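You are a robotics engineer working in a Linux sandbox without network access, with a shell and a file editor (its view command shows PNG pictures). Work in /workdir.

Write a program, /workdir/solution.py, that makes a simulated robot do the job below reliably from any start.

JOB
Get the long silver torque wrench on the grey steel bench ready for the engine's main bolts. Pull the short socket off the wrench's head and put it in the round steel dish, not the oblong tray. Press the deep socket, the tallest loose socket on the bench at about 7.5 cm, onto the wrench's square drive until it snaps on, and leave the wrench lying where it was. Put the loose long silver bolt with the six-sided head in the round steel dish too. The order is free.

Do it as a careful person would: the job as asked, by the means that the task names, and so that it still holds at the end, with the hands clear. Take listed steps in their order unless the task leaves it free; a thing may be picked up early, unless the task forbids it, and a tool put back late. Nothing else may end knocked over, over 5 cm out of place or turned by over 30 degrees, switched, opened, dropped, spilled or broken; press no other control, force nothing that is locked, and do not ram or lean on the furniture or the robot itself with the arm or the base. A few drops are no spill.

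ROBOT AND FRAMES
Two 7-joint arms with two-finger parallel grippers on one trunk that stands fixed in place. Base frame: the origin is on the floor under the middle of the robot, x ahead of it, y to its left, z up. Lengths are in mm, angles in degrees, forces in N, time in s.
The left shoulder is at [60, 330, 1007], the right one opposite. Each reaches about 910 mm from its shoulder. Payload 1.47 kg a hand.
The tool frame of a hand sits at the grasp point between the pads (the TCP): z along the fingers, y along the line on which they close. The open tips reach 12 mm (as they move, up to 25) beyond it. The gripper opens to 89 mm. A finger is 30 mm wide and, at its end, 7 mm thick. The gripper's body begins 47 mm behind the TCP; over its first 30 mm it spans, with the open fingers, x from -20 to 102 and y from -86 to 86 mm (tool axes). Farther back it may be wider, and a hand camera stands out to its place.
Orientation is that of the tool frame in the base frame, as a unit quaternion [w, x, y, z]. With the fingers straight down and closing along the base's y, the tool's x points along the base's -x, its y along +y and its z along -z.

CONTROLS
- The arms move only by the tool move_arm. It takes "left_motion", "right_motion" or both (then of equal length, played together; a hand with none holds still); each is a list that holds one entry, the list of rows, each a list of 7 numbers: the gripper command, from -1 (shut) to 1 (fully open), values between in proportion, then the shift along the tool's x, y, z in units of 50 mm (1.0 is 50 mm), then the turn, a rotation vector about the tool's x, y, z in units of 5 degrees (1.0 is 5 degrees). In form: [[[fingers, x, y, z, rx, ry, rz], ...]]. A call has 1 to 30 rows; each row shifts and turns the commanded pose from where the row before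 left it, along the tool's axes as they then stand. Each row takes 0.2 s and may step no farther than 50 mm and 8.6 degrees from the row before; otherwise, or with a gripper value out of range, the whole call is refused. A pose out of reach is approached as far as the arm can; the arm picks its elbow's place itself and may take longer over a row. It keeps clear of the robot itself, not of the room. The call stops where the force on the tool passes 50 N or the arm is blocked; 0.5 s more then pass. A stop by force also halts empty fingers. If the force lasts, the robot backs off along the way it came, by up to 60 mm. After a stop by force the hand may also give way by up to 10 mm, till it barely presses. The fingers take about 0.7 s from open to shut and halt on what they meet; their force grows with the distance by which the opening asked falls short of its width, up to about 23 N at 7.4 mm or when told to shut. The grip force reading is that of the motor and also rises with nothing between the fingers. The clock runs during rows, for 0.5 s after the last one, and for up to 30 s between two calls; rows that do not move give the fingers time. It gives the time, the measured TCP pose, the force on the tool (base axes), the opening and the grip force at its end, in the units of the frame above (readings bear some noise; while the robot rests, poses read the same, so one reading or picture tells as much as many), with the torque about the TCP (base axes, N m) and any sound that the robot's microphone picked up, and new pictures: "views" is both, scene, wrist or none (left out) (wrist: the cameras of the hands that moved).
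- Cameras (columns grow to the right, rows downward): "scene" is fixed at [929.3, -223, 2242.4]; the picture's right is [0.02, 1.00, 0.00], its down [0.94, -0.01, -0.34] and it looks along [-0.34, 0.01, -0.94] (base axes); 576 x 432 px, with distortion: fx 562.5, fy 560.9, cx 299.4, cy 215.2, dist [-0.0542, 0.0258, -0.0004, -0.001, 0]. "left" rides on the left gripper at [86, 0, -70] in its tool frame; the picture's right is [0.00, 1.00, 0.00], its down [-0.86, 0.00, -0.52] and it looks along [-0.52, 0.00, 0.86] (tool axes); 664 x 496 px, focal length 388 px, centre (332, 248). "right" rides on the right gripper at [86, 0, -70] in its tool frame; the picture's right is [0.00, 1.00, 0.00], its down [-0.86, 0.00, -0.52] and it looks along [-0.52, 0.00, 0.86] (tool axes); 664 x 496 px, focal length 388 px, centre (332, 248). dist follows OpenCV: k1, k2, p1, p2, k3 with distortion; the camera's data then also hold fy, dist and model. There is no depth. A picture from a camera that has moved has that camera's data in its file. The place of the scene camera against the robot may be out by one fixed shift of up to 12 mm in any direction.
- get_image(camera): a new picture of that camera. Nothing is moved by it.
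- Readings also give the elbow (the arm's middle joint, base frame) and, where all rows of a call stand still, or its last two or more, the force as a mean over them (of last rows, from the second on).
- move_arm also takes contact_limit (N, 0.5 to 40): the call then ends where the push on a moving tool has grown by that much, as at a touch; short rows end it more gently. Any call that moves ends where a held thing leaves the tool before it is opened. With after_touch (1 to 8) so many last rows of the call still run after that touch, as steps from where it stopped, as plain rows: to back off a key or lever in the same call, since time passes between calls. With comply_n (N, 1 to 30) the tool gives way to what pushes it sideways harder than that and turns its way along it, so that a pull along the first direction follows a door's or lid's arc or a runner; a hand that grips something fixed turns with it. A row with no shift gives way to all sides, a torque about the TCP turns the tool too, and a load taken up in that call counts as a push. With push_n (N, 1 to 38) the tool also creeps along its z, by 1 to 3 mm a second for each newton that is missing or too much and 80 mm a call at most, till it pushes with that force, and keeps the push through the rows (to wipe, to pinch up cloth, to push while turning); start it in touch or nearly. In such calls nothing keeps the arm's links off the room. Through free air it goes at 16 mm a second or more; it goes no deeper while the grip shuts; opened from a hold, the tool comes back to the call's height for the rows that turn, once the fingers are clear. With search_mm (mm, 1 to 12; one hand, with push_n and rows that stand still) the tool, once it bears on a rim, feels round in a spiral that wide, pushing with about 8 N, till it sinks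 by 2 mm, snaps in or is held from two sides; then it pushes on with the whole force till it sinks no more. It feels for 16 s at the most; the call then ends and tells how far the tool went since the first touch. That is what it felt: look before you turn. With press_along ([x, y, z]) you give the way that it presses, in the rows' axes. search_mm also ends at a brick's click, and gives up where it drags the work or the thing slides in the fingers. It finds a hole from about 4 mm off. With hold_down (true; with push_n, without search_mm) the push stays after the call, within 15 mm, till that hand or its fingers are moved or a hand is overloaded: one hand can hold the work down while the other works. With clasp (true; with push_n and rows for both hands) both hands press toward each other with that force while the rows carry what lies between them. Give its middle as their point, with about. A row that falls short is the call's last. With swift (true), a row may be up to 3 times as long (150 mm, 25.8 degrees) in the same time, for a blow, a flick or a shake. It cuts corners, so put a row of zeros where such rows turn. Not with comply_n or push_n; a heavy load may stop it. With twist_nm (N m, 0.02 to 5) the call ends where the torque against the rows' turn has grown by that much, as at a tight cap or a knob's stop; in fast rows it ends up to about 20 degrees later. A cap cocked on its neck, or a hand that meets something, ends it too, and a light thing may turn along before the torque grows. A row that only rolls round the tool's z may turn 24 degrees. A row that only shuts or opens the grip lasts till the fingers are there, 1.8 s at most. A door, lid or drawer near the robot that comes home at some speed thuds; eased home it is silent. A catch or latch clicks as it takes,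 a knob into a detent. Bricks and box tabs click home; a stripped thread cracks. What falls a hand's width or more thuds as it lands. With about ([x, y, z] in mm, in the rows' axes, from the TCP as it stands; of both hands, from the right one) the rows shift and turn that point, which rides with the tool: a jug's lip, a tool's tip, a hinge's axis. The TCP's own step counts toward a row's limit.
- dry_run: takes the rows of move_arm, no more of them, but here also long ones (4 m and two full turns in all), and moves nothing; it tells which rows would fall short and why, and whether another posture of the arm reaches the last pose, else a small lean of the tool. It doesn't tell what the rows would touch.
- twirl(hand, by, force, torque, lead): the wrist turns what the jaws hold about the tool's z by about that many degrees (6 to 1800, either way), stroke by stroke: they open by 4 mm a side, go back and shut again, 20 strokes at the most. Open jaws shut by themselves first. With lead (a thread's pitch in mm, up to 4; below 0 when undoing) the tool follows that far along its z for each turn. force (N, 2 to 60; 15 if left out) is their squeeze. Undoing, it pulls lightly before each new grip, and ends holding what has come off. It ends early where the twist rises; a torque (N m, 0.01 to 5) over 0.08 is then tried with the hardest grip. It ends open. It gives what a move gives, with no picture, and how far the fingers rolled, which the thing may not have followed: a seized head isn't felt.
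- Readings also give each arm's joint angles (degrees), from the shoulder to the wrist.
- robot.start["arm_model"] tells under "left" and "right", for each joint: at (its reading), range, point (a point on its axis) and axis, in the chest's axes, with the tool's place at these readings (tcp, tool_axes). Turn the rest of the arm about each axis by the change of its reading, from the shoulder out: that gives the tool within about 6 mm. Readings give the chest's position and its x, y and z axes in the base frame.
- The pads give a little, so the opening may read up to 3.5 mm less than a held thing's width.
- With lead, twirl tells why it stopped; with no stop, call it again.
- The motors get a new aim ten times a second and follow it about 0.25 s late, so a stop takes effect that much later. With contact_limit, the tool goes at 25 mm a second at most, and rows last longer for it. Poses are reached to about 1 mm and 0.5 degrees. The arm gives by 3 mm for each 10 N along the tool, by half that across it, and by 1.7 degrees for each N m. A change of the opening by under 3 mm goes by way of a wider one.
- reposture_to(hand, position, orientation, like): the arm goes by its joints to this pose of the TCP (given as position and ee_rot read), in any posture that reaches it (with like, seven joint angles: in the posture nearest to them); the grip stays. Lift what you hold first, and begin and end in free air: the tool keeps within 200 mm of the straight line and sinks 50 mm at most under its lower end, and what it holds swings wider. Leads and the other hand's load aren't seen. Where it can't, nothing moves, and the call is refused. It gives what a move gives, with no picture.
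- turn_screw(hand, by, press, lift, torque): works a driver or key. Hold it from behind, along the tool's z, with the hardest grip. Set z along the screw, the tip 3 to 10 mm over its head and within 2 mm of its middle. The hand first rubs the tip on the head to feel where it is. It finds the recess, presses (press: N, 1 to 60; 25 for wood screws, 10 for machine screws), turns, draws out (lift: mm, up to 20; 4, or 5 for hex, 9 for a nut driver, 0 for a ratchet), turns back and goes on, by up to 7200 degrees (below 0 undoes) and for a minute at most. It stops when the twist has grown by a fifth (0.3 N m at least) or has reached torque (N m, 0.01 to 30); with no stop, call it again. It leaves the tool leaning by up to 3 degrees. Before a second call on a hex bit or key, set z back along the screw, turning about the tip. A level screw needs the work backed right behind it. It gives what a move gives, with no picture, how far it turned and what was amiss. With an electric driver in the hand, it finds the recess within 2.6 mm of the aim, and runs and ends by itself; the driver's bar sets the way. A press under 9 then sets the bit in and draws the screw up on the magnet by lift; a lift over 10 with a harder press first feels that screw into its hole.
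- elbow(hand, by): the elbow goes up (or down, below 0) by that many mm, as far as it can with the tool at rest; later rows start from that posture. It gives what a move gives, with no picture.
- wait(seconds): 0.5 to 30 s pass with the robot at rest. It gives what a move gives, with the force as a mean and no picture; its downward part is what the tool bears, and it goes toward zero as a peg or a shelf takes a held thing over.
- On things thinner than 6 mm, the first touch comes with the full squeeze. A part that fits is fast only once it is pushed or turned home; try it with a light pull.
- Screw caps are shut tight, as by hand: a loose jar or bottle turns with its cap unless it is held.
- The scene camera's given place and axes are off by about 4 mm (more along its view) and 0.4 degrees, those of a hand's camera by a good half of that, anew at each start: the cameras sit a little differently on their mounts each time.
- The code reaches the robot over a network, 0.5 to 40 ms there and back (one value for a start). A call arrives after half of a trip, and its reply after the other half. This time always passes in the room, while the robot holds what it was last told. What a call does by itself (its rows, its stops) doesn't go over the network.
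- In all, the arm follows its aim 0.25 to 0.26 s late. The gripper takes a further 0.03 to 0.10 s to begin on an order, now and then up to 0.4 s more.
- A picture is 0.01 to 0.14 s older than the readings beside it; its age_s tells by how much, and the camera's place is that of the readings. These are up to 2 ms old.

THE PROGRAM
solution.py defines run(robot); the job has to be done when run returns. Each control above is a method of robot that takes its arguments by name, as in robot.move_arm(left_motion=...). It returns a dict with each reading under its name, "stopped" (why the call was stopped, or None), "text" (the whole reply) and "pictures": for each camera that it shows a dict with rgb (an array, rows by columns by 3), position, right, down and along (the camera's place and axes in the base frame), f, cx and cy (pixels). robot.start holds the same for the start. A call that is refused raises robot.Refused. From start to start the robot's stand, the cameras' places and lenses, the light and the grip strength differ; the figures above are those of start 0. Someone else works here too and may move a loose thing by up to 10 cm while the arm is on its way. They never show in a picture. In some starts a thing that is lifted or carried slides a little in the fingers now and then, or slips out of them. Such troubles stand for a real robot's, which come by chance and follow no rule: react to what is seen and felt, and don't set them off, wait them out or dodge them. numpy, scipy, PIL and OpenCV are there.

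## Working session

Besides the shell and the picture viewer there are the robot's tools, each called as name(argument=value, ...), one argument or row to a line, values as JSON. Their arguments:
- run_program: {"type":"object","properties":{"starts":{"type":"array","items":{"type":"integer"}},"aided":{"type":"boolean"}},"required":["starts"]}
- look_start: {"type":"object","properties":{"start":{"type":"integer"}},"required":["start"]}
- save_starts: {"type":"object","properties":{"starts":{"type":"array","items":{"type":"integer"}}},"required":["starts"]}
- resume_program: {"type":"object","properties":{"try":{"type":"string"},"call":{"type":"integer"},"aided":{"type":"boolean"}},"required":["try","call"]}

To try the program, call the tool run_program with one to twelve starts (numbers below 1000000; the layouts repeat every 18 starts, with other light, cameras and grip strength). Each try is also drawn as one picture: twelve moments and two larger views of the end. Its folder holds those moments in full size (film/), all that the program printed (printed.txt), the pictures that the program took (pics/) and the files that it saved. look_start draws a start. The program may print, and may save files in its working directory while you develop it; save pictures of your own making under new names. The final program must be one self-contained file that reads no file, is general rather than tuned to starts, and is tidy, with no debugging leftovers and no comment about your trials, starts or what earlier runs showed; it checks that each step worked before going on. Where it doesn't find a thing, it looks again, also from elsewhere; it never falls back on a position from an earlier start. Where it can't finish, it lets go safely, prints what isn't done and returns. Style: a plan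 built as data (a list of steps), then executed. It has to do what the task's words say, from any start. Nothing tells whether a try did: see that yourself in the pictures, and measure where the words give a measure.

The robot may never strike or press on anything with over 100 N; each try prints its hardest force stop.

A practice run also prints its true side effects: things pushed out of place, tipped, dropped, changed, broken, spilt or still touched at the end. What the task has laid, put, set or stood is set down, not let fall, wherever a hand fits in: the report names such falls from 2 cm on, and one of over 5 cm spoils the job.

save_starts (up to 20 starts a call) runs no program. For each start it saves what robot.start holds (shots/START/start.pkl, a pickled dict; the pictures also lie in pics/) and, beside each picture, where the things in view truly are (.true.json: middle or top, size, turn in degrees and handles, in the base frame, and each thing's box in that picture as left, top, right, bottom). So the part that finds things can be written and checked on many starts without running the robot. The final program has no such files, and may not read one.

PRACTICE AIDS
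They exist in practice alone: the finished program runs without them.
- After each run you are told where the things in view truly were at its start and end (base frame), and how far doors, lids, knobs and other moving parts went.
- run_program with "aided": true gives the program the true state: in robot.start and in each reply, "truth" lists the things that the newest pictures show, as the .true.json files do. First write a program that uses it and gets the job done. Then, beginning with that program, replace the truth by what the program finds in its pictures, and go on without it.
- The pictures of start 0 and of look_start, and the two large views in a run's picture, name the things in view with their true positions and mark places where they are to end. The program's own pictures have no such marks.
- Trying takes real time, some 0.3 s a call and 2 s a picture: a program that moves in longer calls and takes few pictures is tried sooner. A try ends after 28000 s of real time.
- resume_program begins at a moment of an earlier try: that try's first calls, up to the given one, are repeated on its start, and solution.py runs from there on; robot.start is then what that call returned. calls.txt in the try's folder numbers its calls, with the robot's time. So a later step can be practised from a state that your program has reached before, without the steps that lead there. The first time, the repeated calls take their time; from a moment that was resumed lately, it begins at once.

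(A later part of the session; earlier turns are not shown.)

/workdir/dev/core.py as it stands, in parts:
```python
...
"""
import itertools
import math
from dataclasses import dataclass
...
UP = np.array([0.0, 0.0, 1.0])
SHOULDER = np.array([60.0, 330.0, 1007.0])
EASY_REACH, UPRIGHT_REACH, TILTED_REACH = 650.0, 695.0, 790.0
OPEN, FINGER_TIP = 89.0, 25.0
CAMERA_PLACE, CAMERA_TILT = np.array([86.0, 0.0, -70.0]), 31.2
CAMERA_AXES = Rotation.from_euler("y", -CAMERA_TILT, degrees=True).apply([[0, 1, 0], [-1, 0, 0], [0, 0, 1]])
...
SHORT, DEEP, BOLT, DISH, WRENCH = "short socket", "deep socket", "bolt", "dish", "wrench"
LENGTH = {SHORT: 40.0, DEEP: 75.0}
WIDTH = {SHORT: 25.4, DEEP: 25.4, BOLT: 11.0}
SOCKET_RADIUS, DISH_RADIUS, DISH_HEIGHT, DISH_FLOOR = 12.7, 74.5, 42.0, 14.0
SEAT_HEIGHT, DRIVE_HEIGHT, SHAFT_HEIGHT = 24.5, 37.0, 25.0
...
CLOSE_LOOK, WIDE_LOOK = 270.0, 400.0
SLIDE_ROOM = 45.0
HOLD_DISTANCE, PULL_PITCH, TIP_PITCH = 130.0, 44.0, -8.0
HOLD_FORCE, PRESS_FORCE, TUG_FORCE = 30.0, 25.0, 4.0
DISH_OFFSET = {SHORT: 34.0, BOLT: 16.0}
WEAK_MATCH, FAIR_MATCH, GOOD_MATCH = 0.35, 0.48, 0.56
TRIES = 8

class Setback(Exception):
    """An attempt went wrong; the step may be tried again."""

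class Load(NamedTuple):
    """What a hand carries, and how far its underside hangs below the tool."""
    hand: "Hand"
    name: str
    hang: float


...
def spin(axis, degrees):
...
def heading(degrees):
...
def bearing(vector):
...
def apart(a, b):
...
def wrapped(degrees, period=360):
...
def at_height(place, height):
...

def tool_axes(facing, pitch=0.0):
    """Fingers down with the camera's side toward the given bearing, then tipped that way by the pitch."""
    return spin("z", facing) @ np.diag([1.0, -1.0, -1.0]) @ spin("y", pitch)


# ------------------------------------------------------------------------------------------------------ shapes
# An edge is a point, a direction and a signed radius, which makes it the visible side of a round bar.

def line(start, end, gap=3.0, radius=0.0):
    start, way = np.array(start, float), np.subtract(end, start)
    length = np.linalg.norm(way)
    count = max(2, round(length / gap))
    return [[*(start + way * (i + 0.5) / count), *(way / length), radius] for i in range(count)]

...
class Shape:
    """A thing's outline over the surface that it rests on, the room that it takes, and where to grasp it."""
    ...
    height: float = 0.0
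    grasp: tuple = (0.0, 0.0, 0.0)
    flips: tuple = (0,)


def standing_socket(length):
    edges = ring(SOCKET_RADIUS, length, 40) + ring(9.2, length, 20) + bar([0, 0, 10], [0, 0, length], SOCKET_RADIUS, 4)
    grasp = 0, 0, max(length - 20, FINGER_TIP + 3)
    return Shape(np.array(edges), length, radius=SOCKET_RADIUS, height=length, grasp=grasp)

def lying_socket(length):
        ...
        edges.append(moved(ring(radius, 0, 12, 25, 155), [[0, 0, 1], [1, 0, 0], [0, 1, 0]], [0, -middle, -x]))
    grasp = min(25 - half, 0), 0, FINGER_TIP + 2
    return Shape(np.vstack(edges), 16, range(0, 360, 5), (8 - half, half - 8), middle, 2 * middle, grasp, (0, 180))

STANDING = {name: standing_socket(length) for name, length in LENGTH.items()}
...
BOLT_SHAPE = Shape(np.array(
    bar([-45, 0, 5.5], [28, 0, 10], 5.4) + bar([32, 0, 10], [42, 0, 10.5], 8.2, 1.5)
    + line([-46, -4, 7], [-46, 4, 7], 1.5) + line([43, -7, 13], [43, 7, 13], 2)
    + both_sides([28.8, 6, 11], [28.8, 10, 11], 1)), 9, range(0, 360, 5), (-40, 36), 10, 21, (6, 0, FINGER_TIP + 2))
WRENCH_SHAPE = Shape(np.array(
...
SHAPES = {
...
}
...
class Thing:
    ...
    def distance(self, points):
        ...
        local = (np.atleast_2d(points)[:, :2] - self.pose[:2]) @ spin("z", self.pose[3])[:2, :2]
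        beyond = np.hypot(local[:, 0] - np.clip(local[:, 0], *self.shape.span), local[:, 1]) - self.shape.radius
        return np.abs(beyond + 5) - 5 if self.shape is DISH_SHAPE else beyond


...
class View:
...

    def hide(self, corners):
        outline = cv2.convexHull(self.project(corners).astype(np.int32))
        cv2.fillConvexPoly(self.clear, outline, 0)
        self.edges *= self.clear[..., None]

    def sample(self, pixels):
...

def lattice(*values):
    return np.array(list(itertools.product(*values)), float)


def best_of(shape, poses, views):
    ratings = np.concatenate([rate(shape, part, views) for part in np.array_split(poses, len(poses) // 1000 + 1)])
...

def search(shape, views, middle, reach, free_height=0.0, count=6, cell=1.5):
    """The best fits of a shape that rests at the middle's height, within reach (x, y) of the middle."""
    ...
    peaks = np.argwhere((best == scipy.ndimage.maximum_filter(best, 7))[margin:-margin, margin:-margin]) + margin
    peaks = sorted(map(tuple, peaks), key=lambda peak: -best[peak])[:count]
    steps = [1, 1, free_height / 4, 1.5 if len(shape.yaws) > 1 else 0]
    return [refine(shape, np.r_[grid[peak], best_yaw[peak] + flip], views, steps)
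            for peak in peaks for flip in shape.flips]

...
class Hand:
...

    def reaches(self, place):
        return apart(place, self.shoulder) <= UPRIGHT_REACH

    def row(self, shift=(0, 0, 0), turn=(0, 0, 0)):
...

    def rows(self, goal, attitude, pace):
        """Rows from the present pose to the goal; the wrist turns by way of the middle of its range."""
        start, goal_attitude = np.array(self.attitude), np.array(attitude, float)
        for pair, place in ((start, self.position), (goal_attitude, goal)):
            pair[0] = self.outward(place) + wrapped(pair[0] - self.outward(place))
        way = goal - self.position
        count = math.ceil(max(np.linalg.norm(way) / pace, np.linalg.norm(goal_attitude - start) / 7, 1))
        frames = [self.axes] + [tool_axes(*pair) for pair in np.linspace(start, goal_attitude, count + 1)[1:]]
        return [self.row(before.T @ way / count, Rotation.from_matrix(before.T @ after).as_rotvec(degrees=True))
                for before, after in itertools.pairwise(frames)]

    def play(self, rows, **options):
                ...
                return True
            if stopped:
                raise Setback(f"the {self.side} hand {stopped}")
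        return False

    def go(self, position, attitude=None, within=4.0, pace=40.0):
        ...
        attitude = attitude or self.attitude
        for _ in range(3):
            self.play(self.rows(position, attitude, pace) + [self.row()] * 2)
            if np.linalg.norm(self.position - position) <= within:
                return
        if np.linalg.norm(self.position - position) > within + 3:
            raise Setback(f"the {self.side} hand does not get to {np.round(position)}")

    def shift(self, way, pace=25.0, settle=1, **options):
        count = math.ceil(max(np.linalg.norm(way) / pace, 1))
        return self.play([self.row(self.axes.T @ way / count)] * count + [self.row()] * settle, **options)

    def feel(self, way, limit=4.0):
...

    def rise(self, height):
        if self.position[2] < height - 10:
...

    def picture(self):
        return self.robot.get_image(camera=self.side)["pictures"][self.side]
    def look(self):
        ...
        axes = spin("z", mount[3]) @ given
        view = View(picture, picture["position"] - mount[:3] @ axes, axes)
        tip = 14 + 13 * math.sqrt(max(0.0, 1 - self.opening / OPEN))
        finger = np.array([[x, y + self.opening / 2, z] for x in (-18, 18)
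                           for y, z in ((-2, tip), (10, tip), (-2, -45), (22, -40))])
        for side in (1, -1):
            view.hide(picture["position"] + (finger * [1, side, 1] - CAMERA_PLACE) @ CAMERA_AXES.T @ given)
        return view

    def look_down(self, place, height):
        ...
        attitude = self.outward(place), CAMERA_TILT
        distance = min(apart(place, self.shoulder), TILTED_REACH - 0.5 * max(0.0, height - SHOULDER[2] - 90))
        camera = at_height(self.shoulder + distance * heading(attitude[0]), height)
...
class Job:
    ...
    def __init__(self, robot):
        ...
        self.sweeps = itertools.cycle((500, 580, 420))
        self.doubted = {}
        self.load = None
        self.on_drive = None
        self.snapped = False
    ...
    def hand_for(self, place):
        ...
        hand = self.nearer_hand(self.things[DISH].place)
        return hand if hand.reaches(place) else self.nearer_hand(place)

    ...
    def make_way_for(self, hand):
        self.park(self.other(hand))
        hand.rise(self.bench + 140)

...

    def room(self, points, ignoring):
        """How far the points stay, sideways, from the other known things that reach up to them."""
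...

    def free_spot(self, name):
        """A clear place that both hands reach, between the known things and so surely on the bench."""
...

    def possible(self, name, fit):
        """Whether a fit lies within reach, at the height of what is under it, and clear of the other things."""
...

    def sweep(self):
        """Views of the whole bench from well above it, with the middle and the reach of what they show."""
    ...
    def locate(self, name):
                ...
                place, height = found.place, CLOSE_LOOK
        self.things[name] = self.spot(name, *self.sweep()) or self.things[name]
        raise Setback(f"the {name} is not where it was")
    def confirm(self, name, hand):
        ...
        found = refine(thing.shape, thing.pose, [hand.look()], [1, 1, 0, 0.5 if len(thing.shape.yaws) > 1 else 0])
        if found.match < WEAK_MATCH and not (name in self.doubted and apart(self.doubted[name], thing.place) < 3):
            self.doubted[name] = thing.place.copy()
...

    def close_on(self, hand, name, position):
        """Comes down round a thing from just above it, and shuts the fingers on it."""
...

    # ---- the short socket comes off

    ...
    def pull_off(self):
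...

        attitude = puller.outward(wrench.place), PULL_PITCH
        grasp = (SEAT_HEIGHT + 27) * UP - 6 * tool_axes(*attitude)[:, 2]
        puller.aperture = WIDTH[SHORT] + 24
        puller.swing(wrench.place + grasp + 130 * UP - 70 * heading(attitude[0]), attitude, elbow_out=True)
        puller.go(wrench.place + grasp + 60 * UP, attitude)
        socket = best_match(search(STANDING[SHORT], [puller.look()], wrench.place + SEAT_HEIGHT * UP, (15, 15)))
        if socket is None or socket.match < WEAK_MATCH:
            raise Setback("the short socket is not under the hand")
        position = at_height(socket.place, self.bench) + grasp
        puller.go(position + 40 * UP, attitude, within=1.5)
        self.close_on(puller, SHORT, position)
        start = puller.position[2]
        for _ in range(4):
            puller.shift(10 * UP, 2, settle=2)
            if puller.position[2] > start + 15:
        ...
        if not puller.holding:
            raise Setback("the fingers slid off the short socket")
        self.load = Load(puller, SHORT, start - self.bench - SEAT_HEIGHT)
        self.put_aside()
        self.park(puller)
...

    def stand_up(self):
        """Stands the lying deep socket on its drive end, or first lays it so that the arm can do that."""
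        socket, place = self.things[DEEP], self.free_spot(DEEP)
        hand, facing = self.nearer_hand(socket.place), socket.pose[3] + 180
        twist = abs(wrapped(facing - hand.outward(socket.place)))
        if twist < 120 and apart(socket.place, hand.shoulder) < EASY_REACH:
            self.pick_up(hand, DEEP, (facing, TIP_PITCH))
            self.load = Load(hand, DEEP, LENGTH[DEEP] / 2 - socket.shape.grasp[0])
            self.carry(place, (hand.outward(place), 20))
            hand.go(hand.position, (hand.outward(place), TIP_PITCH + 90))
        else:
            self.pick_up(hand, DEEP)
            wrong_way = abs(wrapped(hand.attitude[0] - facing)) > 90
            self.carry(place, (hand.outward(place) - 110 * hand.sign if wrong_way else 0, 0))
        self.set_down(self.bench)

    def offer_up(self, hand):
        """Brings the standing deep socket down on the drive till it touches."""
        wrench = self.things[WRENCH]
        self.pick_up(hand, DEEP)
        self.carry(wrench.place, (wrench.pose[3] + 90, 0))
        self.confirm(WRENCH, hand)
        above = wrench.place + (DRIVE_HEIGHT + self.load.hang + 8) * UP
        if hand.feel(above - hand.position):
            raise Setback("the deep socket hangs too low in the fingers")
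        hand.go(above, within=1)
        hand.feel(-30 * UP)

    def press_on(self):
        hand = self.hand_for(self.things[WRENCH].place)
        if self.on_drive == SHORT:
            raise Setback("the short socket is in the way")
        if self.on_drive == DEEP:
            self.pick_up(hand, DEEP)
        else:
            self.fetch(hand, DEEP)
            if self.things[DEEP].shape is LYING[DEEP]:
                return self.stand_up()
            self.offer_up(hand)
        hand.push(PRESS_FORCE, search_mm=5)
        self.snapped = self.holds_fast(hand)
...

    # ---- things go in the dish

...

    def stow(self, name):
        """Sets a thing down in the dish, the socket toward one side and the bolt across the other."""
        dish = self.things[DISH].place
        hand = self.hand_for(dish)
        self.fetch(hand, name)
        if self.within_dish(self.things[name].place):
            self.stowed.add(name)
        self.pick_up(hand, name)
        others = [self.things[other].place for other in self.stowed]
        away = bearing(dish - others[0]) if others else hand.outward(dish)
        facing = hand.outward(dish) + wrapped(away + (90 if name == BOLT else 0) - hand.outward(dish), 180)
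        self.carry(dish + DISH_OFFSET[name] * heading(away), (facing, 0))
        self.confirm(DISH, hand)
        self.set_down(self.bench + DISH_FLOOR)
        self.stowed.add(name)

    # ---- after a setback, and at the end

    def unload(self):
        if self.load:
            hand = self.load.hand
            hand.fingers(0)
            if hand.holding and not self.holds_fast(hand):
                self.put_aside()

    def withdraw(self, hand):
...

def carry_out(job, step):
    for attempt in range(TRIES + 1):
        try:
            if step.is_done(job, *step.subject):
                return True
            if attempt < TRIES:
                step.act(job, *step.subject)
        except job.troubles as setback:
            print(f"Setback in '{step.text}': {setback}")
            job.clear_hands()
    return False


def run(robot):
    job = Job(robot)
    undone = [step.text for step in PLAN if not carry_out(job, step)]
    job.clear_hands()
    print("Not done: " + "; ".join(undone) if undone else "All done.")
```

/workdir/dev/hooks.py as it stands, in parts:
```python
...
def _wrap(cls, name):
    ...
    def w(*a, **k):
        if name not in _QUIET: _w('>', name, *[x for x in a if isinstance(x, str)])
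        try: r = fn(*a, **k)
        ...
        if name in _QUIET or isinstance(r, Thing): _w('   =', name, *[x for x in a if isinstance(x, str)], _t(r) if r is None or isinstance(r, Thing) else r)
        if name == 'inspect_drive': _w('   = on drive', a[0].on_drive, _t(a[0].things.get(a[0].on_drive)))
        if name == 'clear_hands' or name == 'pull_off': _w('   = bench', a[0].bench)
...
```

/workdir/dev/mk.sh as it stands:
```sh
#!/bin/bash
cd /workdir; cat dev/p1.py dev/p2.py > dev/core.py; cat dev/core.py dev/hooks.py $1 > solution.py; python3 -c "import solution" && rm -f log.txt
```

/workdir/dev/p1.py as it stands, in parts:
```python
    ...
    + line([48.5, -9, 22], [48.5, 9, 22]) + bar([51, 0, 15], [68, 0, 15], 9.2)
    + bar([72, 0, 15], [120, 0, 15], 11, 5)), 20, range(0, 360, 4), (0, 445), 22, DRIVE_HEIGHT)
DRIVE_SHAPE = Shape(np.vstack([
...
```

View /tmp/b.png

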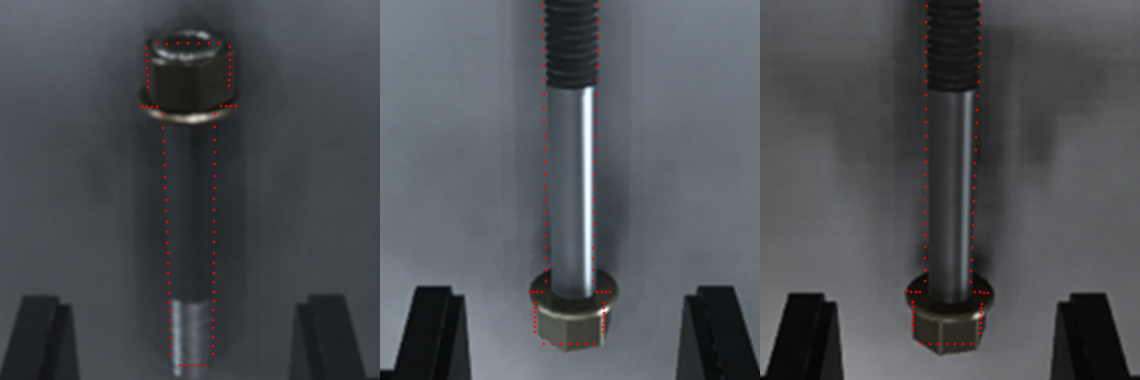

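```bash
cd /workdir/dev; cp p1.py p1_v2.py; cp p2.py p2_v2.py; python3 - <<'E'
from ed import sub
sub('p1.py',
"import itertools\n","import copy\nimport itertools\n",
"EASY_REACH, UPRIGHT_REACH, TILTED_REACH = 650.0, 695.0, 790.0\nOPEN, FINGER_TIP = 89.0, 25.0\n",
"ARM_LENGTH, WRIST_OFFSET, HAND_LENGTH, MOST_TWIST = 640.0, 76.0, 247.0, 145.0\nEASY_REACH, UPRIGHT_REACH, CAMERA_REACH, FULL_REACH = 650.0, 695.0, 790.0, 840.0\nOPEN, FINGER_TIP, FINGER_WIDTH = 89.0, 25.0, 30.0\n",
"WIDTH = {SHORT: 25.4, DEEP: 25.4, BOLT: 11.0}","WIDTH = {SHORT: 25.4, DEEP: 25.4, BOLT: 10.5}",
"SOCKET_RADIUS, DISH_RADIUS, DISH_HEIGHT, DISH_FLOOR = 12.7, 74.5, 42.0, 14.0","SOCKET_RADIUS = 12.7\nDISH_RADIUS, DISH_WALL, DISH_HEIGHT, DISH_FLOOR = 74.5, 16.0, 42.0, 14.0",
"SLIDE_ROOM = 45.0","SLIDE_ROOM, HEAD_ROOM, SIDE_ROOM = 30.0, 6.0, 7.0",
"TRIES = 8","MATCH_UNDER_HAND = {BOLT: 0.25, SHORT: 0.35, DEEP: 0.35, WRENCH: 0.35, DISH: 0.5}\nMOST_ATTEMPTS, MOST_SETBACKS = 25, 6",
'''class Load(NamedTuple):
    """What a hand carries, and how far its underside hangs below the tool."""
    hand: "Hand"
    name: str
    hang: float
''','''class Slip(Setback):
    """A carried thing left the fingers."""


class Grasp(NamedTuple):
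    """A way to take a thing: its width between the pads, their opening before, and how awkward it is."""
    hand: "Hand"
    position: np.ndarray
    attitude: tuple
    width: float
    aperture: float
    cost: float = 0.0


class Load(NamedTuple):
    """What a hand carries, with the corners of its box in the tool's frame."""
    hand: "Hand"
    name: str
    corners: np.ndarray

    @property
    def hang(self):
        return -(self.corners @ self.hand.axes[2]).min()
''',
'''def tool_axes(''','''def lattice(*values):
    return np.array(list(itertools.product(*values)), float)


def tool_axes(''',
'''def lattice(*values):
    return np.array(list(itertools.product(*values)), float)


def best_of''','''def best_of''',
'''spin("y", pitch)

''','''spin("y", pitch)


def gripper_points(aperture):
    """Points on the fingers, their links and the body, in the tool's frame."""
    fingers = [[x, side * (aperture / 2 + y), z] for x in (-15, 0, 15) for side in (-1, 1)
               for y, z in ((0, FINGER_TIP), (8, FINGER_TIP), (14, -5), (28, -25), (40, -36))]
    links = lattice((-20, 0, 20), np.linspace(-1, 1, 11) * (70 + 0.18 * aperture), [-47])
    return np.vstack([fingers, links, lattice(np.linspace(36, 102, 5), np.linspace(-55, 55, 7), [-47])])

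''',
"    grasp = 0, 0, max(length - 20, FINGER_TIP + 3)\n    return Shape(np.array(edges), length, radius=SOCKET_RADIUS, height=length, grasp=grasp)",
"    return Shape(np.array(edges), length, radius=SOCKET_RADIUS, height=length, grasp=(0, 0, length - 20))",
"    grasp = min(25 - half, 0), 0, FINGER_TIP + 2\n    return Shape(np.vstack(edges), 16, range(0, 360, 5), (8 - half, half - 8), middle, 2 * middle, grasp, (0, 180))",
"    return Shape(np.vstack(edges), 16, range(0, 360, 5), (middle - half, half - middle), middle, 2 * middle, (0, 180))",
"    grasp: tuple = (0.0, 0.0, 0.0)\n    flips: tuple = (0,)\n","    flips: tuple = (0,)\n    grasp: tuple = (0.0, 0.0, 0.0)\n",
"(-40, 36), 10, 21, (6, 0, FINGER_TIP + 2))","(-36, 34), 10, 21, grasp=(6, 0, 0))",
"[28, 0, 10], 5.4)","[28, 0, 10], 5.1)",
'''        beyond = np.hypot(local[:, 0] - np.clip(local[:, 0], *self.shape.span), local[:, 1]) - self.shape.radius
        return np.abs(beyond + 5) - 5 if self.shape is DISH_SHAPE else beyond
''','''        return np.hypot(local[:, 0] - np.clip(local[:, 0], *self.shape.span), local[:, 1]) - self.shape.radius

    def corners(self, margin=0.0):
        """Points along the edges of the box round the thing."""
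        (back, front), radius = self.shape.span, self.shape.radius + margin
        box = lattice(np.linspace(back - radius, front + radius, 5), (-radius, radius), (0, self.shape.height + margin))
        return self.place + box @ spin("z", self.pose[3]).T
''',
'''    def hide(self, corners):
        outline = cv2.convexHull(self.project(corners).astype(np.int32))
        cv2.fillConvexPoly(self.clear, outline, 0)
        self.edges *= self.clear[..., None]
''','''    def without(self, bodies):
        """This view with some bodies, each given by its corners, blanked out."""
        view = copy.copy(self)
        view.clear = self.clear.copy()
        for corners in bodies:
            cv2.fillConvexPoly(view.clear, cv2.convexHull(self.project(corners).astype(np.int32)), 0)
        view.edges = self.edges * view.clear[..., None]
        return view
''',
"def search(shape, views, middle, reach, free_height=0.0, count=6, cell=1.5):","def search(shape, views, middle, reach, free_height=0.0, count=6, cell=1.5, allowed=lambda place: True):",
"    peaks = sorted(map(tuple, peaks), key=lambda peak: -best[peak])[:count]\n","    peaks = (peak for peak in sorted(map(tuple, peaks), key=lambda peak: -best[peak]) if allowed(grid[peak]))\n",
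"for peak in peaks for flip in shape.flips]","for peak in itertools.islice(peaks, count) for flip in shape.flips]",
)
sub('p2.py',
'''    def reaches(self, place):
        return apart(place, self.shoulder) <= UPRIGHT_REACH
''','''    def twist(self, place, facing):
        return wrapped(facing - self.outward(place))

    def reaches(self, position, attitude):
        along = tool_axes(*attitude)[:, 2]
        wrist = position - HAND_LENGTH * along - self.shoulder
        stretch = math.hypot(wrist @ along, np.linalg.norm(np.cross(wrist, along)) - WRIST_OFFSET)
        return stretch <= ARM_LENGTH and abs(self.twist(position, attitude[0])) <= MOST_TWIST
''',
'''    def rows(self, goal, attitude, pace):
        """Rows from the present pose to the goal; the wrist turns by way of the middle of its range."""
        start, goal_attitude = np.array(self.attitude), np.array(attitude, float)
        for pair, place in ((start, self.position), (goal_attitude, goal)):
            pair[0] = self.outward(place) + wrapped(pair[0] - self.outward(place))
        way = goal - self.position
        count = math.ceil(max(np.linalg.norm(way) / pace, np.linalg.norm(goal_attitude - start) / 7, 1))
        frames = [self.axes] + [tool_axes(*pair) for pair in np.linspace(start, goal_attitude, count + 1)[1:]]
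        return [self.row(before.T @ way / count, Rotation.from_matrix(before.T @ after).as_rotvec(degrees=True))
                for before, after in itertools.pairwise(frames)]
''','''    def path(self, goal, attitude, pace):
        """Positions and axes from the present pose to the goal; the wrist turns by way of the middle of its range."""
        first, last = (np.array([self.outward(place) + self.twist(place, facing), pitch])
                       for place, (facing, pitch) in ((self.position, self.attitude), (goal, attitude)))
        count = math.ceil(max(np.linalg.norm(goal - self.position) / pace, np.linalg.norm(last - first) / 7, 1))
        frames = [self.axes] + [tool_axes(*pair) for pair in np.linspace(first, last, count + 1)[1:]]
        return np.linspace(self.position, goal, count + 1), frames

    def follow(self, positions, frames):
        self.play([self.row(before.T @ way, Rotation.from_matrix(before.T @ after).as_rotvec(degrees=True))
                   for way, (before, after) in zip(np.diff(positions, axis=0), itertools.pairwise(frames))]
                  + [self.row()] * 2)
''',
'''            if stopped:
                raise Setback(f"the {self.side} hand {stopped}")
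''','''            if stopped and "left the tool" in stopped:
                raise Slip(f"the thing in the {self.side} hand slipped out")
            if stopped:
                raise Setback(f"the {self.side} hand {stopped}")
''',
"            self.play(self.rows(position, attitude, pace) + [self.row()] * 2)\n","            self.follow(*self.path(position, attitude, pace))\n",
'''        view = View(picture, picture["position"] - mount[:3] @ axes, axes)
''','',
'''        for side in (1, -1):
            view.hide(picture["position"] + (finger * [1, side, 1] - CAMERA_PLACE) @ CAMERA_AXES.T @ given)
        return view
''','''        fingers = [picture["position"] + (finger * [1, side, 1] - CAMERA_PLACE) @ CAMERA_AXES.T @ given
                   for side in (1, -1)]
        return View(picture, picture["position"] - mount[:3] @ axes, axes).without(fingers)
''',
"TILTED_REACH - 0.5","CAMERA_REACH - 0.5",
"        self.doubted = {}\n","        self.doubted = {}\n        self.misses = []\n",
"        return hand if hand.reaches(place) else self.nearer_hand(place)","        return hand if apart(place, hand.shoulder) <= UPRIGHT_REACH else self.nearer_hand(place)",
"        hand.rise(self.bench + 140)","        hand.rise(self.bench + 150)",
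)
s=open('p2.py').read()
def between(a,b,new):
    global s
    i=s.index(a); j=s.index(b,i); s=s[:i]+new+s[j:]
between('    def room(self','    def free_spot','''    def others(self, name):
        return [thing for other, thing in self.things.items() if other != name]

    def room(self, points, name):
        """How far the points stay, sideways, from the things besides the named one that reach up to them."""
        points, room = np.atleast_2d(points), math.inf
        for thing in self.others(name):
            gaps = thing.distance(points)[points[:, 2] < thing.top + HEAD_ROOM]
            if thing.shape is DISH_SHAPE:
                gaps = np.maximum(gaps, -gaps - DISH_WALL)
            room = gaps.min(initial=room)
        return room

    def lowest(self, hand, position, axes):
        """How low the tool may be there; a carried thing has room to slide in the fingers."""
        points = gripper_points(max(hand.aperture, hand.opening)) @ axes.T - HEAD_ROOM * UP
        if self.load:
            points = np.vstack([points, self.load.corners @ axes.T - SLIDE_ROOM * UP])
        floors = [np.where(thing.distance(position + points) < SIDE_ROOM, thing.top, self.bench)
                  for thing in self.others(self.load and self.load.name)]
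        return (np.max(floors, axis=0) - points[:, 2]).max()

    def travel(self, hand, goal, attitude, pace, within):
        """Goes to the goal or as low over it as is safe, rising on the way only over what is there."""
        positions, frames = hand.path(goal, attitude, pace)
        lows = [max(self.lowest(hand, position, axes), goal[2]) for position, axes in zip(positions, frames)]
        ramp = -20.0 * np.maximum(np.abs(np.arange(-15, 16)) - 1, 0)
        positions[:, 2] = scipy.ndimage.grey_dilation([max(lows[0], hand.position[2]), *lows[1:]], structure=ramp,
                                                      mode="nearest")
        lift = np.linspace(hand.position, positions[0], math.ceil((positions[0, 2] - hand.position[2]) / 15), False)
        hand.follow(np.vstack([lift, positions]), frames[:1] * len(lift) + frames)
        if np.linalg.norm(hand.position - at_height(goal, lows[-1])) > within:
            hand.go(at_height(goal, lows[-1]), attitude, within, pace)

''')
between('    def possible(self','    def sweep(self','''    def possible(self, name, place):
        """Whether a thing can be there: in reach, at the height of what is under it, and clear of the others."""
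        if apart(place, self.nearer_hand(place).shoulder) > FULL_REACH:
            return False
        if name in (WRENCH, DISH):
            return True
        return (place[2] > self.bench + DISH_FLOOR / 2) == self.within_dish(place) and all(
            thing.distance(place) > 0 for thing in self.others(name) if thing.shape is not DISH_SHAPE)

    def spot(self, name, views, middle, reach, free_height=0.0):
        """Searches the views for a thing, on the bench and in the dish; None if it is not there."""
        dish = self.things[DISH].place
        areas = [(at_height(middle, self.bench), reach, free_height)]
        if name not in (WRENCH, DISH):
            sockets = [thing.corners(2) for thing in self.others(name) if thing.shape in STANDING.values()]
            views = [view.without(sockets) for view in views]
            if apart(middle, dish) < max(reach) + DISH_RADIUS:
                areas.append((dish + DISH_FLOOR * UP, (60, 60)))
        found = best_match(fit for shape in SHAPES[name] for area in areas
                           for fit in search(shape, views, *area, allowed=lambda place: self.possible(name, place)))
        return found if found and found.match > FAIR_MATCH else None

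''')
between('            for _ in range(3):\n                view = self.look_down','        self.things[name] = self.spot(name, *self.sweep())','''            for _ in range(3):
                view = self.look_down(place, height)
                found = self.spot(name, [view], view.place, (0.55 * height, 0.7 * height))
                close = found is not None and height == CLOSE_LOOK and apart(found.place, place) < 30
                if close and found.match > GOOD_MATCH:
                    self.things[name] = found
                    return view
                if close or found is None:
                    break
                place, height = found.place, CLOSE_LOOK
''')
between('        if found.match < WEAK_MATCH and not','            self.doubted[name]','''        borne_out = name in self.doubted and apart(self.doubted[name], thing.place) < 3
        if found.match < MATCH_UNDER_HAND[name] and not borne_out:
''')
between('    def close_on(self','    # ---- the short socket comes off','''    def grasp_point(self, name, pitch):
        thing, lean = self.things[name], math.radians(abs(pitch))
        along, _, height = thing.shape.grasp
        tips = FINGER_TIP * math.cos(lean) + FINGER_WIDTH / 2 * math.sin(lean)
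        return thing.place + along * heading(thing.pose[3]) + max(height, tips + 2) * UP

    def grasps(self, name):
        """All ways to take a thing from above: square on, askew, by its ends, leaning, and with little opening."""
        thing, width = self.things[name], WIDTH[name]
        if thing.shape is STANDING.get(name):
            ways = [(facing, width, width, 0) for facing in range(0, 360, 15)]
        else:
            ways = [(thing.pose[3] + turn + math.degrees(skew), width,
                     (width + FINGER_WIDTH * math.sin(abs(skew))) / math.cos(skew), 6 * abs(skew))
                    for turn in (0, 180) for skew in np.radians([0, -20, 20, -35, 35])]
            if name in LENGTH:
                ways += [(thing.pose[3] + turn, LENGTH[name], LENGTH[name], 2.5) for turn in (90, 270)]
        return [Grasp(hand, self.grasp_point(name, pitch), (facing, pitch), width, min(span + play, OPEN),
                      cost + pitch / 12 + (22 - play) / 8)
                for hand in self.hands for facing, width, span, cost in ways
                for pitch in (0, 20, 35) for play in (22, 10)]

    def grasp_room(self, name, grasp):
        return self.room(grasp.position + gripper_points(grasp.aperture) @ tool_axes(*grasp.attitude).T, name)

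    def best_grasp(self, name, grasps, favourite=None):
        """Of the grasps in reach, the plainest that leaves the hand room and has not failed there; or None."""
        def merit(grasp):
            hand, position, (facing, _) = grasp[:3]
            misses = sum(apart(place, position) < 10 and abs(wrapped(facing - missed)) < 18
                         for place, missed in self.misses)
            room = self.grasp_room(name, grasp)
            return (min(room, 8) + min(room, 0) + 8 * (hand is favourite) - grasp.cost - 5 * misses
                    - (hand.twist(position, facing) / 90) ** 2)
        return max((grasp for grasp in grasps if grasp.hand.reaches(grasp.position + 60 * UP, grasp.attitude)),
                   key=merit, default=None)

    def close_on(self, name, grasp):
        """Comes down round a thing from just above it, and shuts the fingers on it."""
        hand, position = grasp[:2]
        self.misses.append((position, grasp.attitude[0]))
        if hand.feel(position - hand.position):
            if hand.position[2] > position[2] + 5:
                raise Setback(f"the hand met something on its way to the {name}")
            hand.shift(3 * UP)
        hand.fingers(0)
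        if not -4 < hand.opening - grasp.width < 3:
            hand.fingers(grasp.aperture)
            raise Setback(f"the fingers did not close on the {name}")
        self.misses.pop()

    def take_load(self, hand, name):
        """Notes how the held thing, which the fingers have set square, lies in the hand."""
        thing = self.things[name]
        thing.pose[3] += wrapped(hand.attitude[0] - thing.pose[3], 90)
        self.load = Load(hand, name, (thing.corners() - hand.position) @ hand.axes)
        self.stowed.discard(name)

    def pick_up(self, name, grasp):
        if grasp is None:
            raise Setback(f"the {name} is out of reach")
        hand = grasp.hand
        self.make_way_for(hand)
        hand.aperture = grasp.aperture
        self.travel(hand, grasp.position + 58 * UP, grasp.attitude, 30, 1.5)
        self.confirm(name, hand)
        self.close_on(name, grasp)
        self.take_load(hand, name)

    def carry(self, goal, facing=None, pitch=None):
        """Takes the held thing to the goal, low over the bench; by default the hand ends facing outward."""
        hand, name, _ = self.load
        attitude = hand.outward(goal) if facing is None else facing, hand.attitude[1] if pitch is None else pitch
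        try:
            self.travel(hand, at_height(goal, self.bench + SLIDE_ROOM), attitude, 16, 3)
        finally:
            self.things[name].pose[:3] = at_height(hand.position, self.bench)
        if not hand.holding:
            raise Slip(f"the {name} slipped out")

    def set_down(self, floor):
        """Lowers the held thing till it rests on a floor of that height, lets go and draws the hand up."""
        hand, name, _ = self.load
        touched = hand.feel((floor + self.load.hang - 14 - hand.position[2]) * UP, 3)
        if not hand.holding:
            raise Slip(f"the {name} slipped out")
        if not touched:
            raise Setback(f"there is nothing under the {name}")
        self.things[name].pose[2] = floor
        self.let_go(hand)

    def put_aside(self):
        self.carry(self.free_spot(self.load.name))
        self.set_down(self.bench)

    def let_go(self, hand):
        self.load = None
        hand.fingers(min(hand.opening + 16, OPEN))
        hand.shift(60 * UP, 12)

''')
between('        attitude = puller.outward','        start = puller.position[2]','''        attitude = puller.outward(wrench.place), PULL_PITCH
        offset = (SEAT_HEIGHT + 27) * UP - 6 * tool_axes(*attitude)[:, 2]
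        puller.aperture = WIDTH[SHORT] + 24
        puller.swing(wrench.place + offset + 130 * UP - 70 * heading(attitude[0]), attitude, elbow_out=True)
        puller.go(wrench.place + offset + 60 * UP, attitude)
        socket = best_match(search(STANDING[SHORT], [puller.look()], wrench.place + SEAT_HEIGHT * UP, (15, 15)))
        if socket is None or socket.match < WEAK_MATCH:
            raise Setback("the short socket is not under the hand")
        self.things[SHORT] = socket
        grasp = Grasp(puller, at_height(socket.place, self.bench) + offset, attitude, WIDTH[SHORT], puller.aperture)
        puller.go(grasp.position + 40 * UP, attitude, within=1.5)
        self.close_on(SHORT, grasp)
        self.take_load(puller, SHORT)
''')
s=s.replace('''        self.load = Load(puller, SHORT, start - self.bench - SEAT_HEIGHT)
''','').replace('''raise Setback("the fingers slid off the short socket")''','''raise Slip("the short socket slipped out")''')
between('    def stand_up(self','    # ---- things go in the dish','''    def stand_up(self):
        """Stands the lying deep socket on its drive end, or first lays it where and how a hand can do that."""
        yaw, place = self.things[DEEP].pose[3], self.free_spot(DEEP)
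        position = self.grasp_point(DEEP, TIP_PITCH) - 12 * heading(yaw)
        grasp = self.best_grasp(DEEP, [Grasp(hand, position, (yaw + 180, TIP_PITCH), WIDTH[DEEP], WIDTH[DEEP] + 20)
                                       for hand in self.hands])
        if grasp and self.grasp_room(DEEP, grasp) > 2:
            self.pick_up(DEEP, grasp)
            self.carry(place, pitch=0)
            self.carry(place, pitch=TIP_PITCH + 90)
        else:
            self.pick_up(DEEP, self.best_grasp(DEEP, self.grasps(DEEP)))
            hand = self.load.hand
            facing, pitch = hand.attitude
            to_robot = wrapped(180 - self.things[DEEP].pose[3])
            facings = [other for other in range(-180, 180, 10) if hand.reaches(place + 70 * UP, (other, pitch))]
            self.carry(place, min(facings, key=lambda other: abs(wrapped(other - facing - to_robot)), default=None))
        self.set_down(self.bench)

    def offer_up(self, hand):
        """Brings the held deep socket up beside the wrench's head, gently over the drive, and down to a touch."""
        head = self.things[WRENCH].place
        self.carry(head + 50 * heading(bearing(hand.position - head)), hand.outward(head), 0)
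        above = head + (DRIVE_HEIGHT + self.load.hang + 8) * UP
        hand.rise(above[2], 2)
        self.confirm(WRENCH, hand)
        for goal in (at_height(above, hand.position[2]), above):
            if hand.feel(goal - hand.position, 2.5):
                raise Setback("the deep socket hangs too low in the fingers")
        hand.go(above, within=1)
        hand.feel(-30 * UP)

    def press_on(self):
        hand = self.hand_for(self.things[WRENCH].place)
        if self.on_drive == SHORT:
            raise Setback("the short socket is in the way")
        if self.on_drive != DEEP:
            self.locate(DEEP)
        if self.things[DEEP].shape is LYING[DEEP]:
            return self.stand_up()
        grasp = self.best_grasp(DEEP, self.grasps(DEEP), hand)
        self.pick_up(DEEP, grasp)
        if self.on_drive != DEEP:
            if grasp.hand is not hand or grasp.attitude[1] != 0:
                return self.put_aside()
            self.offer_up(hand)
        grasp.hand.push(PRESS_FORCE, search_mm=5)
        self.snapped = self.holds_fast(grasp.hand)
        if not self.snapped:
            raise Setback("the deep socket did not snap on")
        self.let_go(grasp.hand)

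''')
between('    def stow(self','    # ---- after a setback','''    def stow(self, name):
        """Sets a thing down in the dish, away from what is there; if the far hand has to take it, only halfway.

        A thing that has fallen into the dish is set down anew, provided that the fingers fit round it.
        """
        dish = self.things[DISH].place
        hand = self.hand_for(dish)
        self.locate(name)
        grasp = self.best_grasp(name, self.grasps(name), hand)
        if self.within_dish(self.things[name].place):
            self.stowed.add(name)
            if grasp is None or self.grasp_room(name, grasp) < 0:
                return
        self.pick_up(name, grasp)
        if grasp.hand is not hand:
            return self.put_aside()
        away = next((bearing(dish - self.things[other].place) for other in self.stowed), hand.outward(dish))
        facing = hand.outward(dish) + wrapped(hand.twist(dish, away + 90), 180) if name == BOLT else None
        self.carry(dish + DISH_OFFSET[name] * heading(away), facing)
        self.confirm(DISH, hand)
        self.set_down(self.bench + DISH_FLOOR)
        self.stowed.add(name)

''')
between('def carry_out','def run','''def carry_out(job, step):
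    """Looks and acts by turns till the step is done; slips do not count among the setbacks that end it."""
    setbacks = 0
    for attempt in range(MOST_ATTEMPTS + 1):
        giving_up = attempt == MOST_ATTEMPTS or setbacks >= MOST_SETBACKS
        try:
            if step.is_done(job, *step.subject):
                return True
            if not giving_up:
                step.act(job, *step.subject)
        except job.troubles as setback:
            print(f"Setback in '{step.text}': {setback}")
            setbacks += not isinstance(setback, Slip)
            job.clear_hands()
        if giving_up:
            return False


''')
between('    def rise(self','    def picture','''    def rise(self, height, within=10.0):
        """Goes up to that height, drawing in if the arm is stretched."""
        if self.position[2] < height - within:
            goal = at_height(self.position, height)
            if not self.reaches(goal, self.attitude):
                goal -= 25 * heading(self.outward(goal))
            self.go(goal, within=within)

''')
s=s.replace('''            hand = self.load.hand
            hand.fingers(0)
            if hand.holding and not self.holds_fast(hand):
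                self.put_aside()
''','''            hand = self.load.hand
            if hand.holding and not self.holds_fast(hand) and hand.holding:
                self.put_aside()
''')
open('p2.py','w').write(s)
h=open('hooks.py').read()
h=h.replace("        if name == 'inspect_drive':","        if name == 'pick_up' and a[2]: _w('   = grasp', a[2].hand.side, _f(a[2].attitude, 0), 'w%.0f a%.0f' % a[2][3:5])\n        if name == 'inspect_drive':")
h=h.replace("        if name not in _QUIET: _w('>', name, *[x for x in a if isinstance(x, str)])","        if name not in _QUIET: _w('>', name, *[x for x in a if isinstance(x, str)], *['%s %s w%.0f a%.0f room %.0f' % (x.hand.side, _f(x.attitude, 0), x.width, x.aperture, min(99, a[0].grasp_room(a[1], x))) for x in a if isinstance(x, Grasp)])")
h=h.replace("        if name == 'pick_up' and a[2]: _w('   = grasp', a[2].hand.side, _f(a[2].attitude, 0), 'w%.0f a%.0f' % a[2][3:5])\n","")
open('hooks.py','w').write(h)
E
./mk.sh; python3 -m pyflakes core.py 2>/dev/null; cat > t_g.py <<'E'
from core import *
import time,pickle
class R:
    start=pickle.load(open('/workdir/shots/0/start.pkl','rb')); Refused=ValueError
j=Job(R); j.bench=800.
T=lambda s,*p: Thing(s,np.array(p,float))
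j.things.update({WRENCH:T(WRENCH_SHAPE,664,-98,800,270),DISH:T(DISH_SHAPE,559,-315,800,0),DEEP:T(STANDING[DEEP],664,-98,824,0),BOLT:T(BOLT_SHAPE,569,362,800,270)})
def show(name,th):
    j.things[name]=th; t=time.time(); g=j.best_grasp(name,j.grasps(name),j.right)
    print(name,th.pose,g and (g.hand.side,np.round(g.attitude).tolist(),g.width,round(g.aperture),round(j.grasp_room(name,g))),'%.2fs'%(time.time()-t))
for p in ((614,-70,800,249),(621,-99,800,224),(625,-98,800,90),(625,-98,800,0),(638,-200,800,90),(760,-60,800,90),(700,-110,800,30),(590,40,800,0),(600,-315,814,90),(600,-315,814,0)): show(SHORT,T(LYING[SHORT],*p))
for p in ((625,-98,800,0),(590,40,800,0),(720,0,800,0)): show(SHORT,T(STANDING[SHORT],*p))
for p in ((569,362,800,270),(600,-98,800,270),(620,-98,800,270),(590,-98,800,0),(590,40,800,330)): show(BOLT,T(BOLT_SHAPE,*p))
E
python3 t_g.py
```

```text
short socket [614. -70. 800. 249.] ('right', [519.0, 0.0], 40.0, 62, 25) 0.09s
short socket [621. -99. 800. 224.] ('right', [369.0, 0.0], 25.4, 74, -4) 0.08s
short socket [625. -98. 800.  90.] ('right', [360.0, 20.0], 40.0, 62, -7) 0.08s
short socket [625. -98. 800.   0.] ('right', [160.0, 0.0], 25.4, 60, 4) 0.08s
short socket [ 638. -200.  800.   90.] ('right', [360.0, 0.0], 40.0, 62, -11) 0.11s
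short socket [760. -60. 800.  90.] ('right', [70.0, 20.0], 25.4, 60, 21) 0.05s
short socket [ 700. -110.  800.   30.] ('right', [10.0, 0.0], 25.4, 60, 0) 0.07s
short socket [590.  40. 800.   0.] ('right', [0.0, 0.0], 25.4, 47, 68) 0.11s
short socket [ 600. -315.  814.   90.] ('right', [55.0, 0.0], 25.4, 74, -3) 0.10s
short socket [ 600. -315.  814.    0.] ('right', [90.0, 0.0], 40.0, 62, -2) 0.07s
short socket [625. -98. 800.   0.] ('right', [165, 0], 25.4, 47, 4) 0.23s
short socket [590.  40. 800.   0.] ('right', [30, 0], 25.4, 47, 65) 0.20s
short socket [720.   0. 800.   0.] ('right', [30, 20], 25.4, 47, 50) 0.13s
bolt [569. 362. 800. 270.] ('left', [450.0, 0.0], 10.5, 32, 349) 0.07s
bolt [600. -98. 800. 270.] ('right', [485.0, 0.0], 10.5, 56, 0) 0.12s
bolt [620. -98. 800. 270.] ('right', [450.0, 0.0], 10.5, 20, -7) 0.10s
bolt [590. -98. 800.   0.] ('right', [0.0, 35.0], 10.5, 32, 19) 0.12s
bolt [590.  40. 800. 330.] ('right', [330.0, 0.0], 10.5, 32, 25) 0.12s
```

```bash
cd /workdir/dev; python3 - <<'E'
from ed import sub
sub('p1.py',
"    grasp: tuple = (0.0, 0.0, 0.0)\n","    grasp: tuple = (0.0, 0.0)\n    taper: float = 0.0\n",
"grasp=(0, 0, length - 20))","grasp=(0, length - 20))","grasp=(6, 0, 0))","grasp=(6, 0))",
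"(0, 445), 22, DRIVE_HEIGHT)","(0, 445), 22, DRIVE_HEIGHT, taper=10)",
'''        return np.hypot(local[:, 0] - np.clip(local[:, 0], *self.shape.span), local[:, 1]) - self.shape.radius
''','''        along = np.clip(local[:, 0], *self.shape.span)
        radius = self.shape.radius - np.interp(along, (0, 50), (0, self.shape.taper))
        return np.hypot(local[:, 0] - along, local[:, 1]) - radius
''')
sub('p2.py',"        along, _, height = thing.shape.grasp","        along, height = thing.shape.grasp",
"square on, askew, by its ends, leaning, and with little opening.","square on or askew, off its middle, by its ends, leaning.",
"            ways = [(facing, width, width, 0) for facing in range(0, 360, 15)]\n        else:\n","            ways, shifts = [(facing, width, width, 0) for facing in range(0, 360, 15)], [0]\n        else:\n            shifts = [0, -7, 7]\n",
'''        return [Grasp(hand, self.grasp_point(name, pitch), (facing, pitch), width, min(span + play, OPEN),
                      cost + pitch / 12 + (22 - play) / 8)
                for hand in self.hands for facing, width, span, cost in ways
                for pitch in (0, 20, 35) for play in (22, 10)]
''','''        return [Grasp(hand, self.grasp_point(name, pitch) + shift * heading(facing), (facing, pitch), width,
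                      min(span + play, OPEN), cost + abs(shift) / 4 + pitch / 12 + (22 - play) / 8)
                for hand, (facing, width, span, cost), shift, pitch, play
                in itertools.product(self.hands, ways, shifts, (0, 20, 35), (22, 10))]
''')
E
./mk.sh; python3 t_g.py
```

```text
short socket [614. -70. 800. 249.] ('right', [519.0, 0.0], 40.0, 62, 25) 0.46s
short socket [621. -99. 800. 224.] ('right', [369.0, 35.0], 25.4, 74, 3) 0.39s
short socket [625. -98. 800.  90.] ('right', [360.0, 35.0], 40.0, 62, 4) 0.39s
short socket [625. -98. 800.   0.] ('right', [160.0, 0.0], 25.4, 60, 11) 0.36s
short socket [ 638. -200.  800.   90.] ('right', [360.0, 0.0], 40.0, 62, 6) 0.39s
short socket [760. -60. 800.  90.] ('right', [70.0, 20.0], 25.4, 60, 21) 0.19s
short socket [ 700. -110.  800.   30.] ('right', [-5.0, 0.0], 25.4, 74, 12) 0.28s
short socket [590.  40. 800.   0.] ('right', [0.0, 0.0], 25.4, 47, 68) 0.46s
short socket [ 600. -315.  814.   90.] ('right', [55.0, 35.0], 25.4, 74, 0) 0.38s
short socket [ 600. -315.  814.    0.] ('right', [0.0, 0.0], 25.4, 35, 0) 0.29s
short socket [625. -98. 800.   0.] ('right', [165, 0], 25.4, 47, 4) 0.24s
short socket [590.  40. 800.   0.] ('right', [30, 0], 25.4, 47, 65) 0.31s
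short socket [720.   0. 800.   0.] ('right', [30, 20], 25.4, 47, 50) 0.14s
bolt [569. 362. 800. 270.] ('left', [450.0, 0.0], 10.5, 32, 349) 0.35s
bolt [600. -98. 800. 270.] ('right', [430.0, 35.0], 10.5, 44, 6) 0.43s
bolt [620. -98. 800. 270.] ('right', [450.0, 20.0], 10.5, 20, -4) 0.30s
bolt [590. -98. 800.   0.] ('right', [0.0, 35.0], 10.5, 32, 22) 0.33s
bolt [590.  40. 800. 330.] ('right', [330.0, 0.0], 10.5, 32, 25) 0.36s
```

run_program(
  starts=[1,4,17,20],
  aided=true,
)

```text
start 1: the program ran to its end; ended at 334 s after 181 calls; force stops 0; side effects: none; picture: runs/016_start1/film.png
truly, at the start (base frame, mm): torque wrench middle [660.0, -253.0, 818.0], turned -90.0 degrees; spare main bolt middle [569.0, 362.0, 808.0], turned 0.0 degrees; steel parts dish middle [559.0, -315.0, 821.0], turned -90.0 degrees; deep socket middle [570.0, -180.0, 837.0], turned -90.0 degrees; socket middle [660.0, -100.0, 845.0], turned -90.0 degrees; torque setting grip middle [660.0, -491.0, 815.0], turned to 200.0 degrees (shut 0.0, open 300.0)
truly, at the end (base frame, mm): torque wrench middle [664.0, -253.0, 818.0], turned -91.0 degrees; spare main bolt middle [544.0, -306.0, 822.0], turned -4.0 degrees; steel parts dish middle [559.0, -315.0, 821.0], turned -90.0 degrees; socket middle [591.0, -319.0, 834.0], turned -106.0 degrees; torque setting grip middle [661.0, -491.0, 815.0], turned to 200.1 degrees (shut 0.0, open 300.0); deep socket middle [666.0, -100.0, 862.0], turned -84.0 degrees
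truly, parts that move: torque setting grip turns from 0 (shut) to 300 (open) degrees: 200 at the start, 200 to 200.2 on the way, 200.1 at the end; fastener drawer slides from 0 (shut) to 360 (open) mm: 0 at the start, 0 to 0 on the way, 0 at the end; gasket drawer slides from 0 (shut) to 360 (open) mm: 0 at the start, 0 to 0 on the way, 0 at the end
Setback in 'put the bolt in the dish': the thing in the right hand slipped out
Setback in 'put the bolt in the dish': the thing in the right hand slipped out
Setback in 'put the bolt in the dish': the thing in the right hand slipped out
Setback in 'put the bolt in the dish': the thing in the right hand slipped out
All done.

start 4: the program ran to its end; ended at 285 s after 145 calls; force stops 0; side effects: none; picture: runs/016_start4/film.png
truly, at the start (base frame, mm): torque wrench middle [660.0, -253.0, 818.0], turned -90.0 degrees; spare main bolt middle [569.0, 362.0, 808.0], turned 0.0 degrees; steel parts dish middle [559.0, -315.0, 821.0], turned -90.0 degrees; deep socket middle [570.0, -180.0, 837.0], turned -90.0 degrees; socket middle [660.0, -100.0, 845.0], turned -90.0 degrees
truly, at the end (base frame, mm): torque wrench middle [662.0, -248.0, 818.0], turned -90.0 degrees; spare main bolt middle [546.0, -327.0, 822.0], turned -177.0 degrees; steel parts dish middle [559.0, -315.0, 821.0], turned -90.0 degrees; socket middle [595.0, -314.0, 834.0], turned -111.0 degrees; torque setting grip middle [663.0, -486.0, 815.0], turned to 200.2 degrees (shut 0.0, open 300.0); deep socket middle [662.0, -95.0, 862.0], turned -85.0 degrees
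truly, parts that move: torque setting grip turns from 0 (shut) to 300 (open) degrees: 200 at the start, 200 to 200.3 on the way, 200.2 at the end; fastener drawer slides from 0 (shut) to 360 (open) mm: 0 at the start, 0 to 0 on the way, 0 at the end; gasket drawer slides from 0 (shut) to 360 (open) mm: 0 at the start, 0 to 0 on the way, 0 at the end; ratchet reverse lever turns from -25 (shut) to 25 (open) degrees: -25 at the start, -25 to -25 on the way, -25 at the end
Setback in 'put the short socket in the dish': the thing in the right hand slipped out
All done.

start 17: the program ran to its end; ended at 273 s after 139 calls; force stops 0; side effects: parts dish was pushed out of place; picture: runs/016_start17/film.png
truly, at the start (base frame, mm): torque wrench middle [660.0, -303.0, 818.0], turned -90.0 degrees; spare main bolt middle [569.0, 312.0, 808.0], turned 0.0 degrees; steel parts dish middle [559.0, -365.0, 821.0], turned -90.0 degrees; deep socket middle [570.0, -230.0, 837.0], turned -90.0 degrees; socket middle [660.0, -150.0, 845.0], turned -90.0 degrees; torque setting grip middle [660.0, -541.0, 815.0], turned to 200.0 degrees (shut 0.0, open 300.0)
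truly, at the end (base frame, mm): torque wrench middle [664.0, -302.0, 818.0], turned -90.0 degrees; spare main bolt middle [515.0, -429.0, 822.0], turned 171.0 degrees; steel parts dish middle [533.0, -418.0, 821.0], turned -114.0 degrees; socket middle [565.0, -422.0, 834.0], turned -118.0 degrees; torque setting grip middle [662.0, -540.0, 815.0], turned to 200.2 degrees (shut 0.0, open 300.0); deep socket middle [665.0, -149.0, 862.0], turned -88.0 degrees
truly, parts that move: torque setting grip turns from 0 (shut) to 300 (open) degrees: 200 at the start, 200 to 200.3 on the way, 200.2 at the end; fastener drawer slides from 0 (shut) to 360 (open) mm: 0 at the start, 0 to 0 on the way, 0 at the end; gasket drawer slides from 0 (shut) to 360 (open) mm: 0 at the start, 0 to 0 on the way, 0 at the end
Setback in 'put the short socket in the dish': the dish is not seen under the hand
All done.

start 20: the program ran to its end; ended at 479 s after 246 calls; force stops 0; side effects: parts dish was pushed out of place; picture: runs/016_start20/film.png
truly, at the start (base frame, mm): torque wrench middle [660.0, -303.0, 818.0], turned -90.0 degrees; spare main bolt middle [569.0, 312.0, 808.0], turned 0.0 degrees; steel parts dish middle [559.0, -365.0, 821.0], turned -90.0 degrees; deep socket middle [570.0, -230.0, 837.0], turned -90.0 degrees
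truly, at the end (base frame, mm): torque wrench middle [668.0, -300.0, 818.0], turned -92.0 degrees; spare main bolt middle [514.0, -405.0, 822.0], turned -8.0 degrees; steel parts dish middle [530.0, -415.0, 821.0], turned -115.0 degrees; socket middle [562.0, -421.0, 834.0], turned -117.0 degrees; torque setting grip middle [662.0, -537.0, 815.0], turned to 200.0 degrees (shut 0.0, open 300.0); deep socket middle [672.0, -147.0, 862.0], turned -85.0 degrees
truly, parts that move: torque setting grip turns from 0 (shut) to 300 (open) degrees: 200 at the start, 200 to 200.3 on the way, 200 at the end; fastener drawer slides from 0 (shut) to 360 (open) mm: 0 at the start, 0 to 0 on the way, 0 at the end; gasket drawer slides from 0 (shut) to 360 (open) mm: 0 at the start, 0 to 0 on the way, 0 at the end
Setback in 'press the deep socket onto the drive': the deep socket hangs too low in the fingers
Setback in 'press the deep socket onto the drive': the deep socket did not snap on
Setback in 'press the deep socket onto the drive': the deep socket did not snap on
Setback in 'put the short socket in the dish': the dish is not seen under the hand
Setback in 'put the bolt in the dish': the thing in the right hand slipped out
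All done.
```

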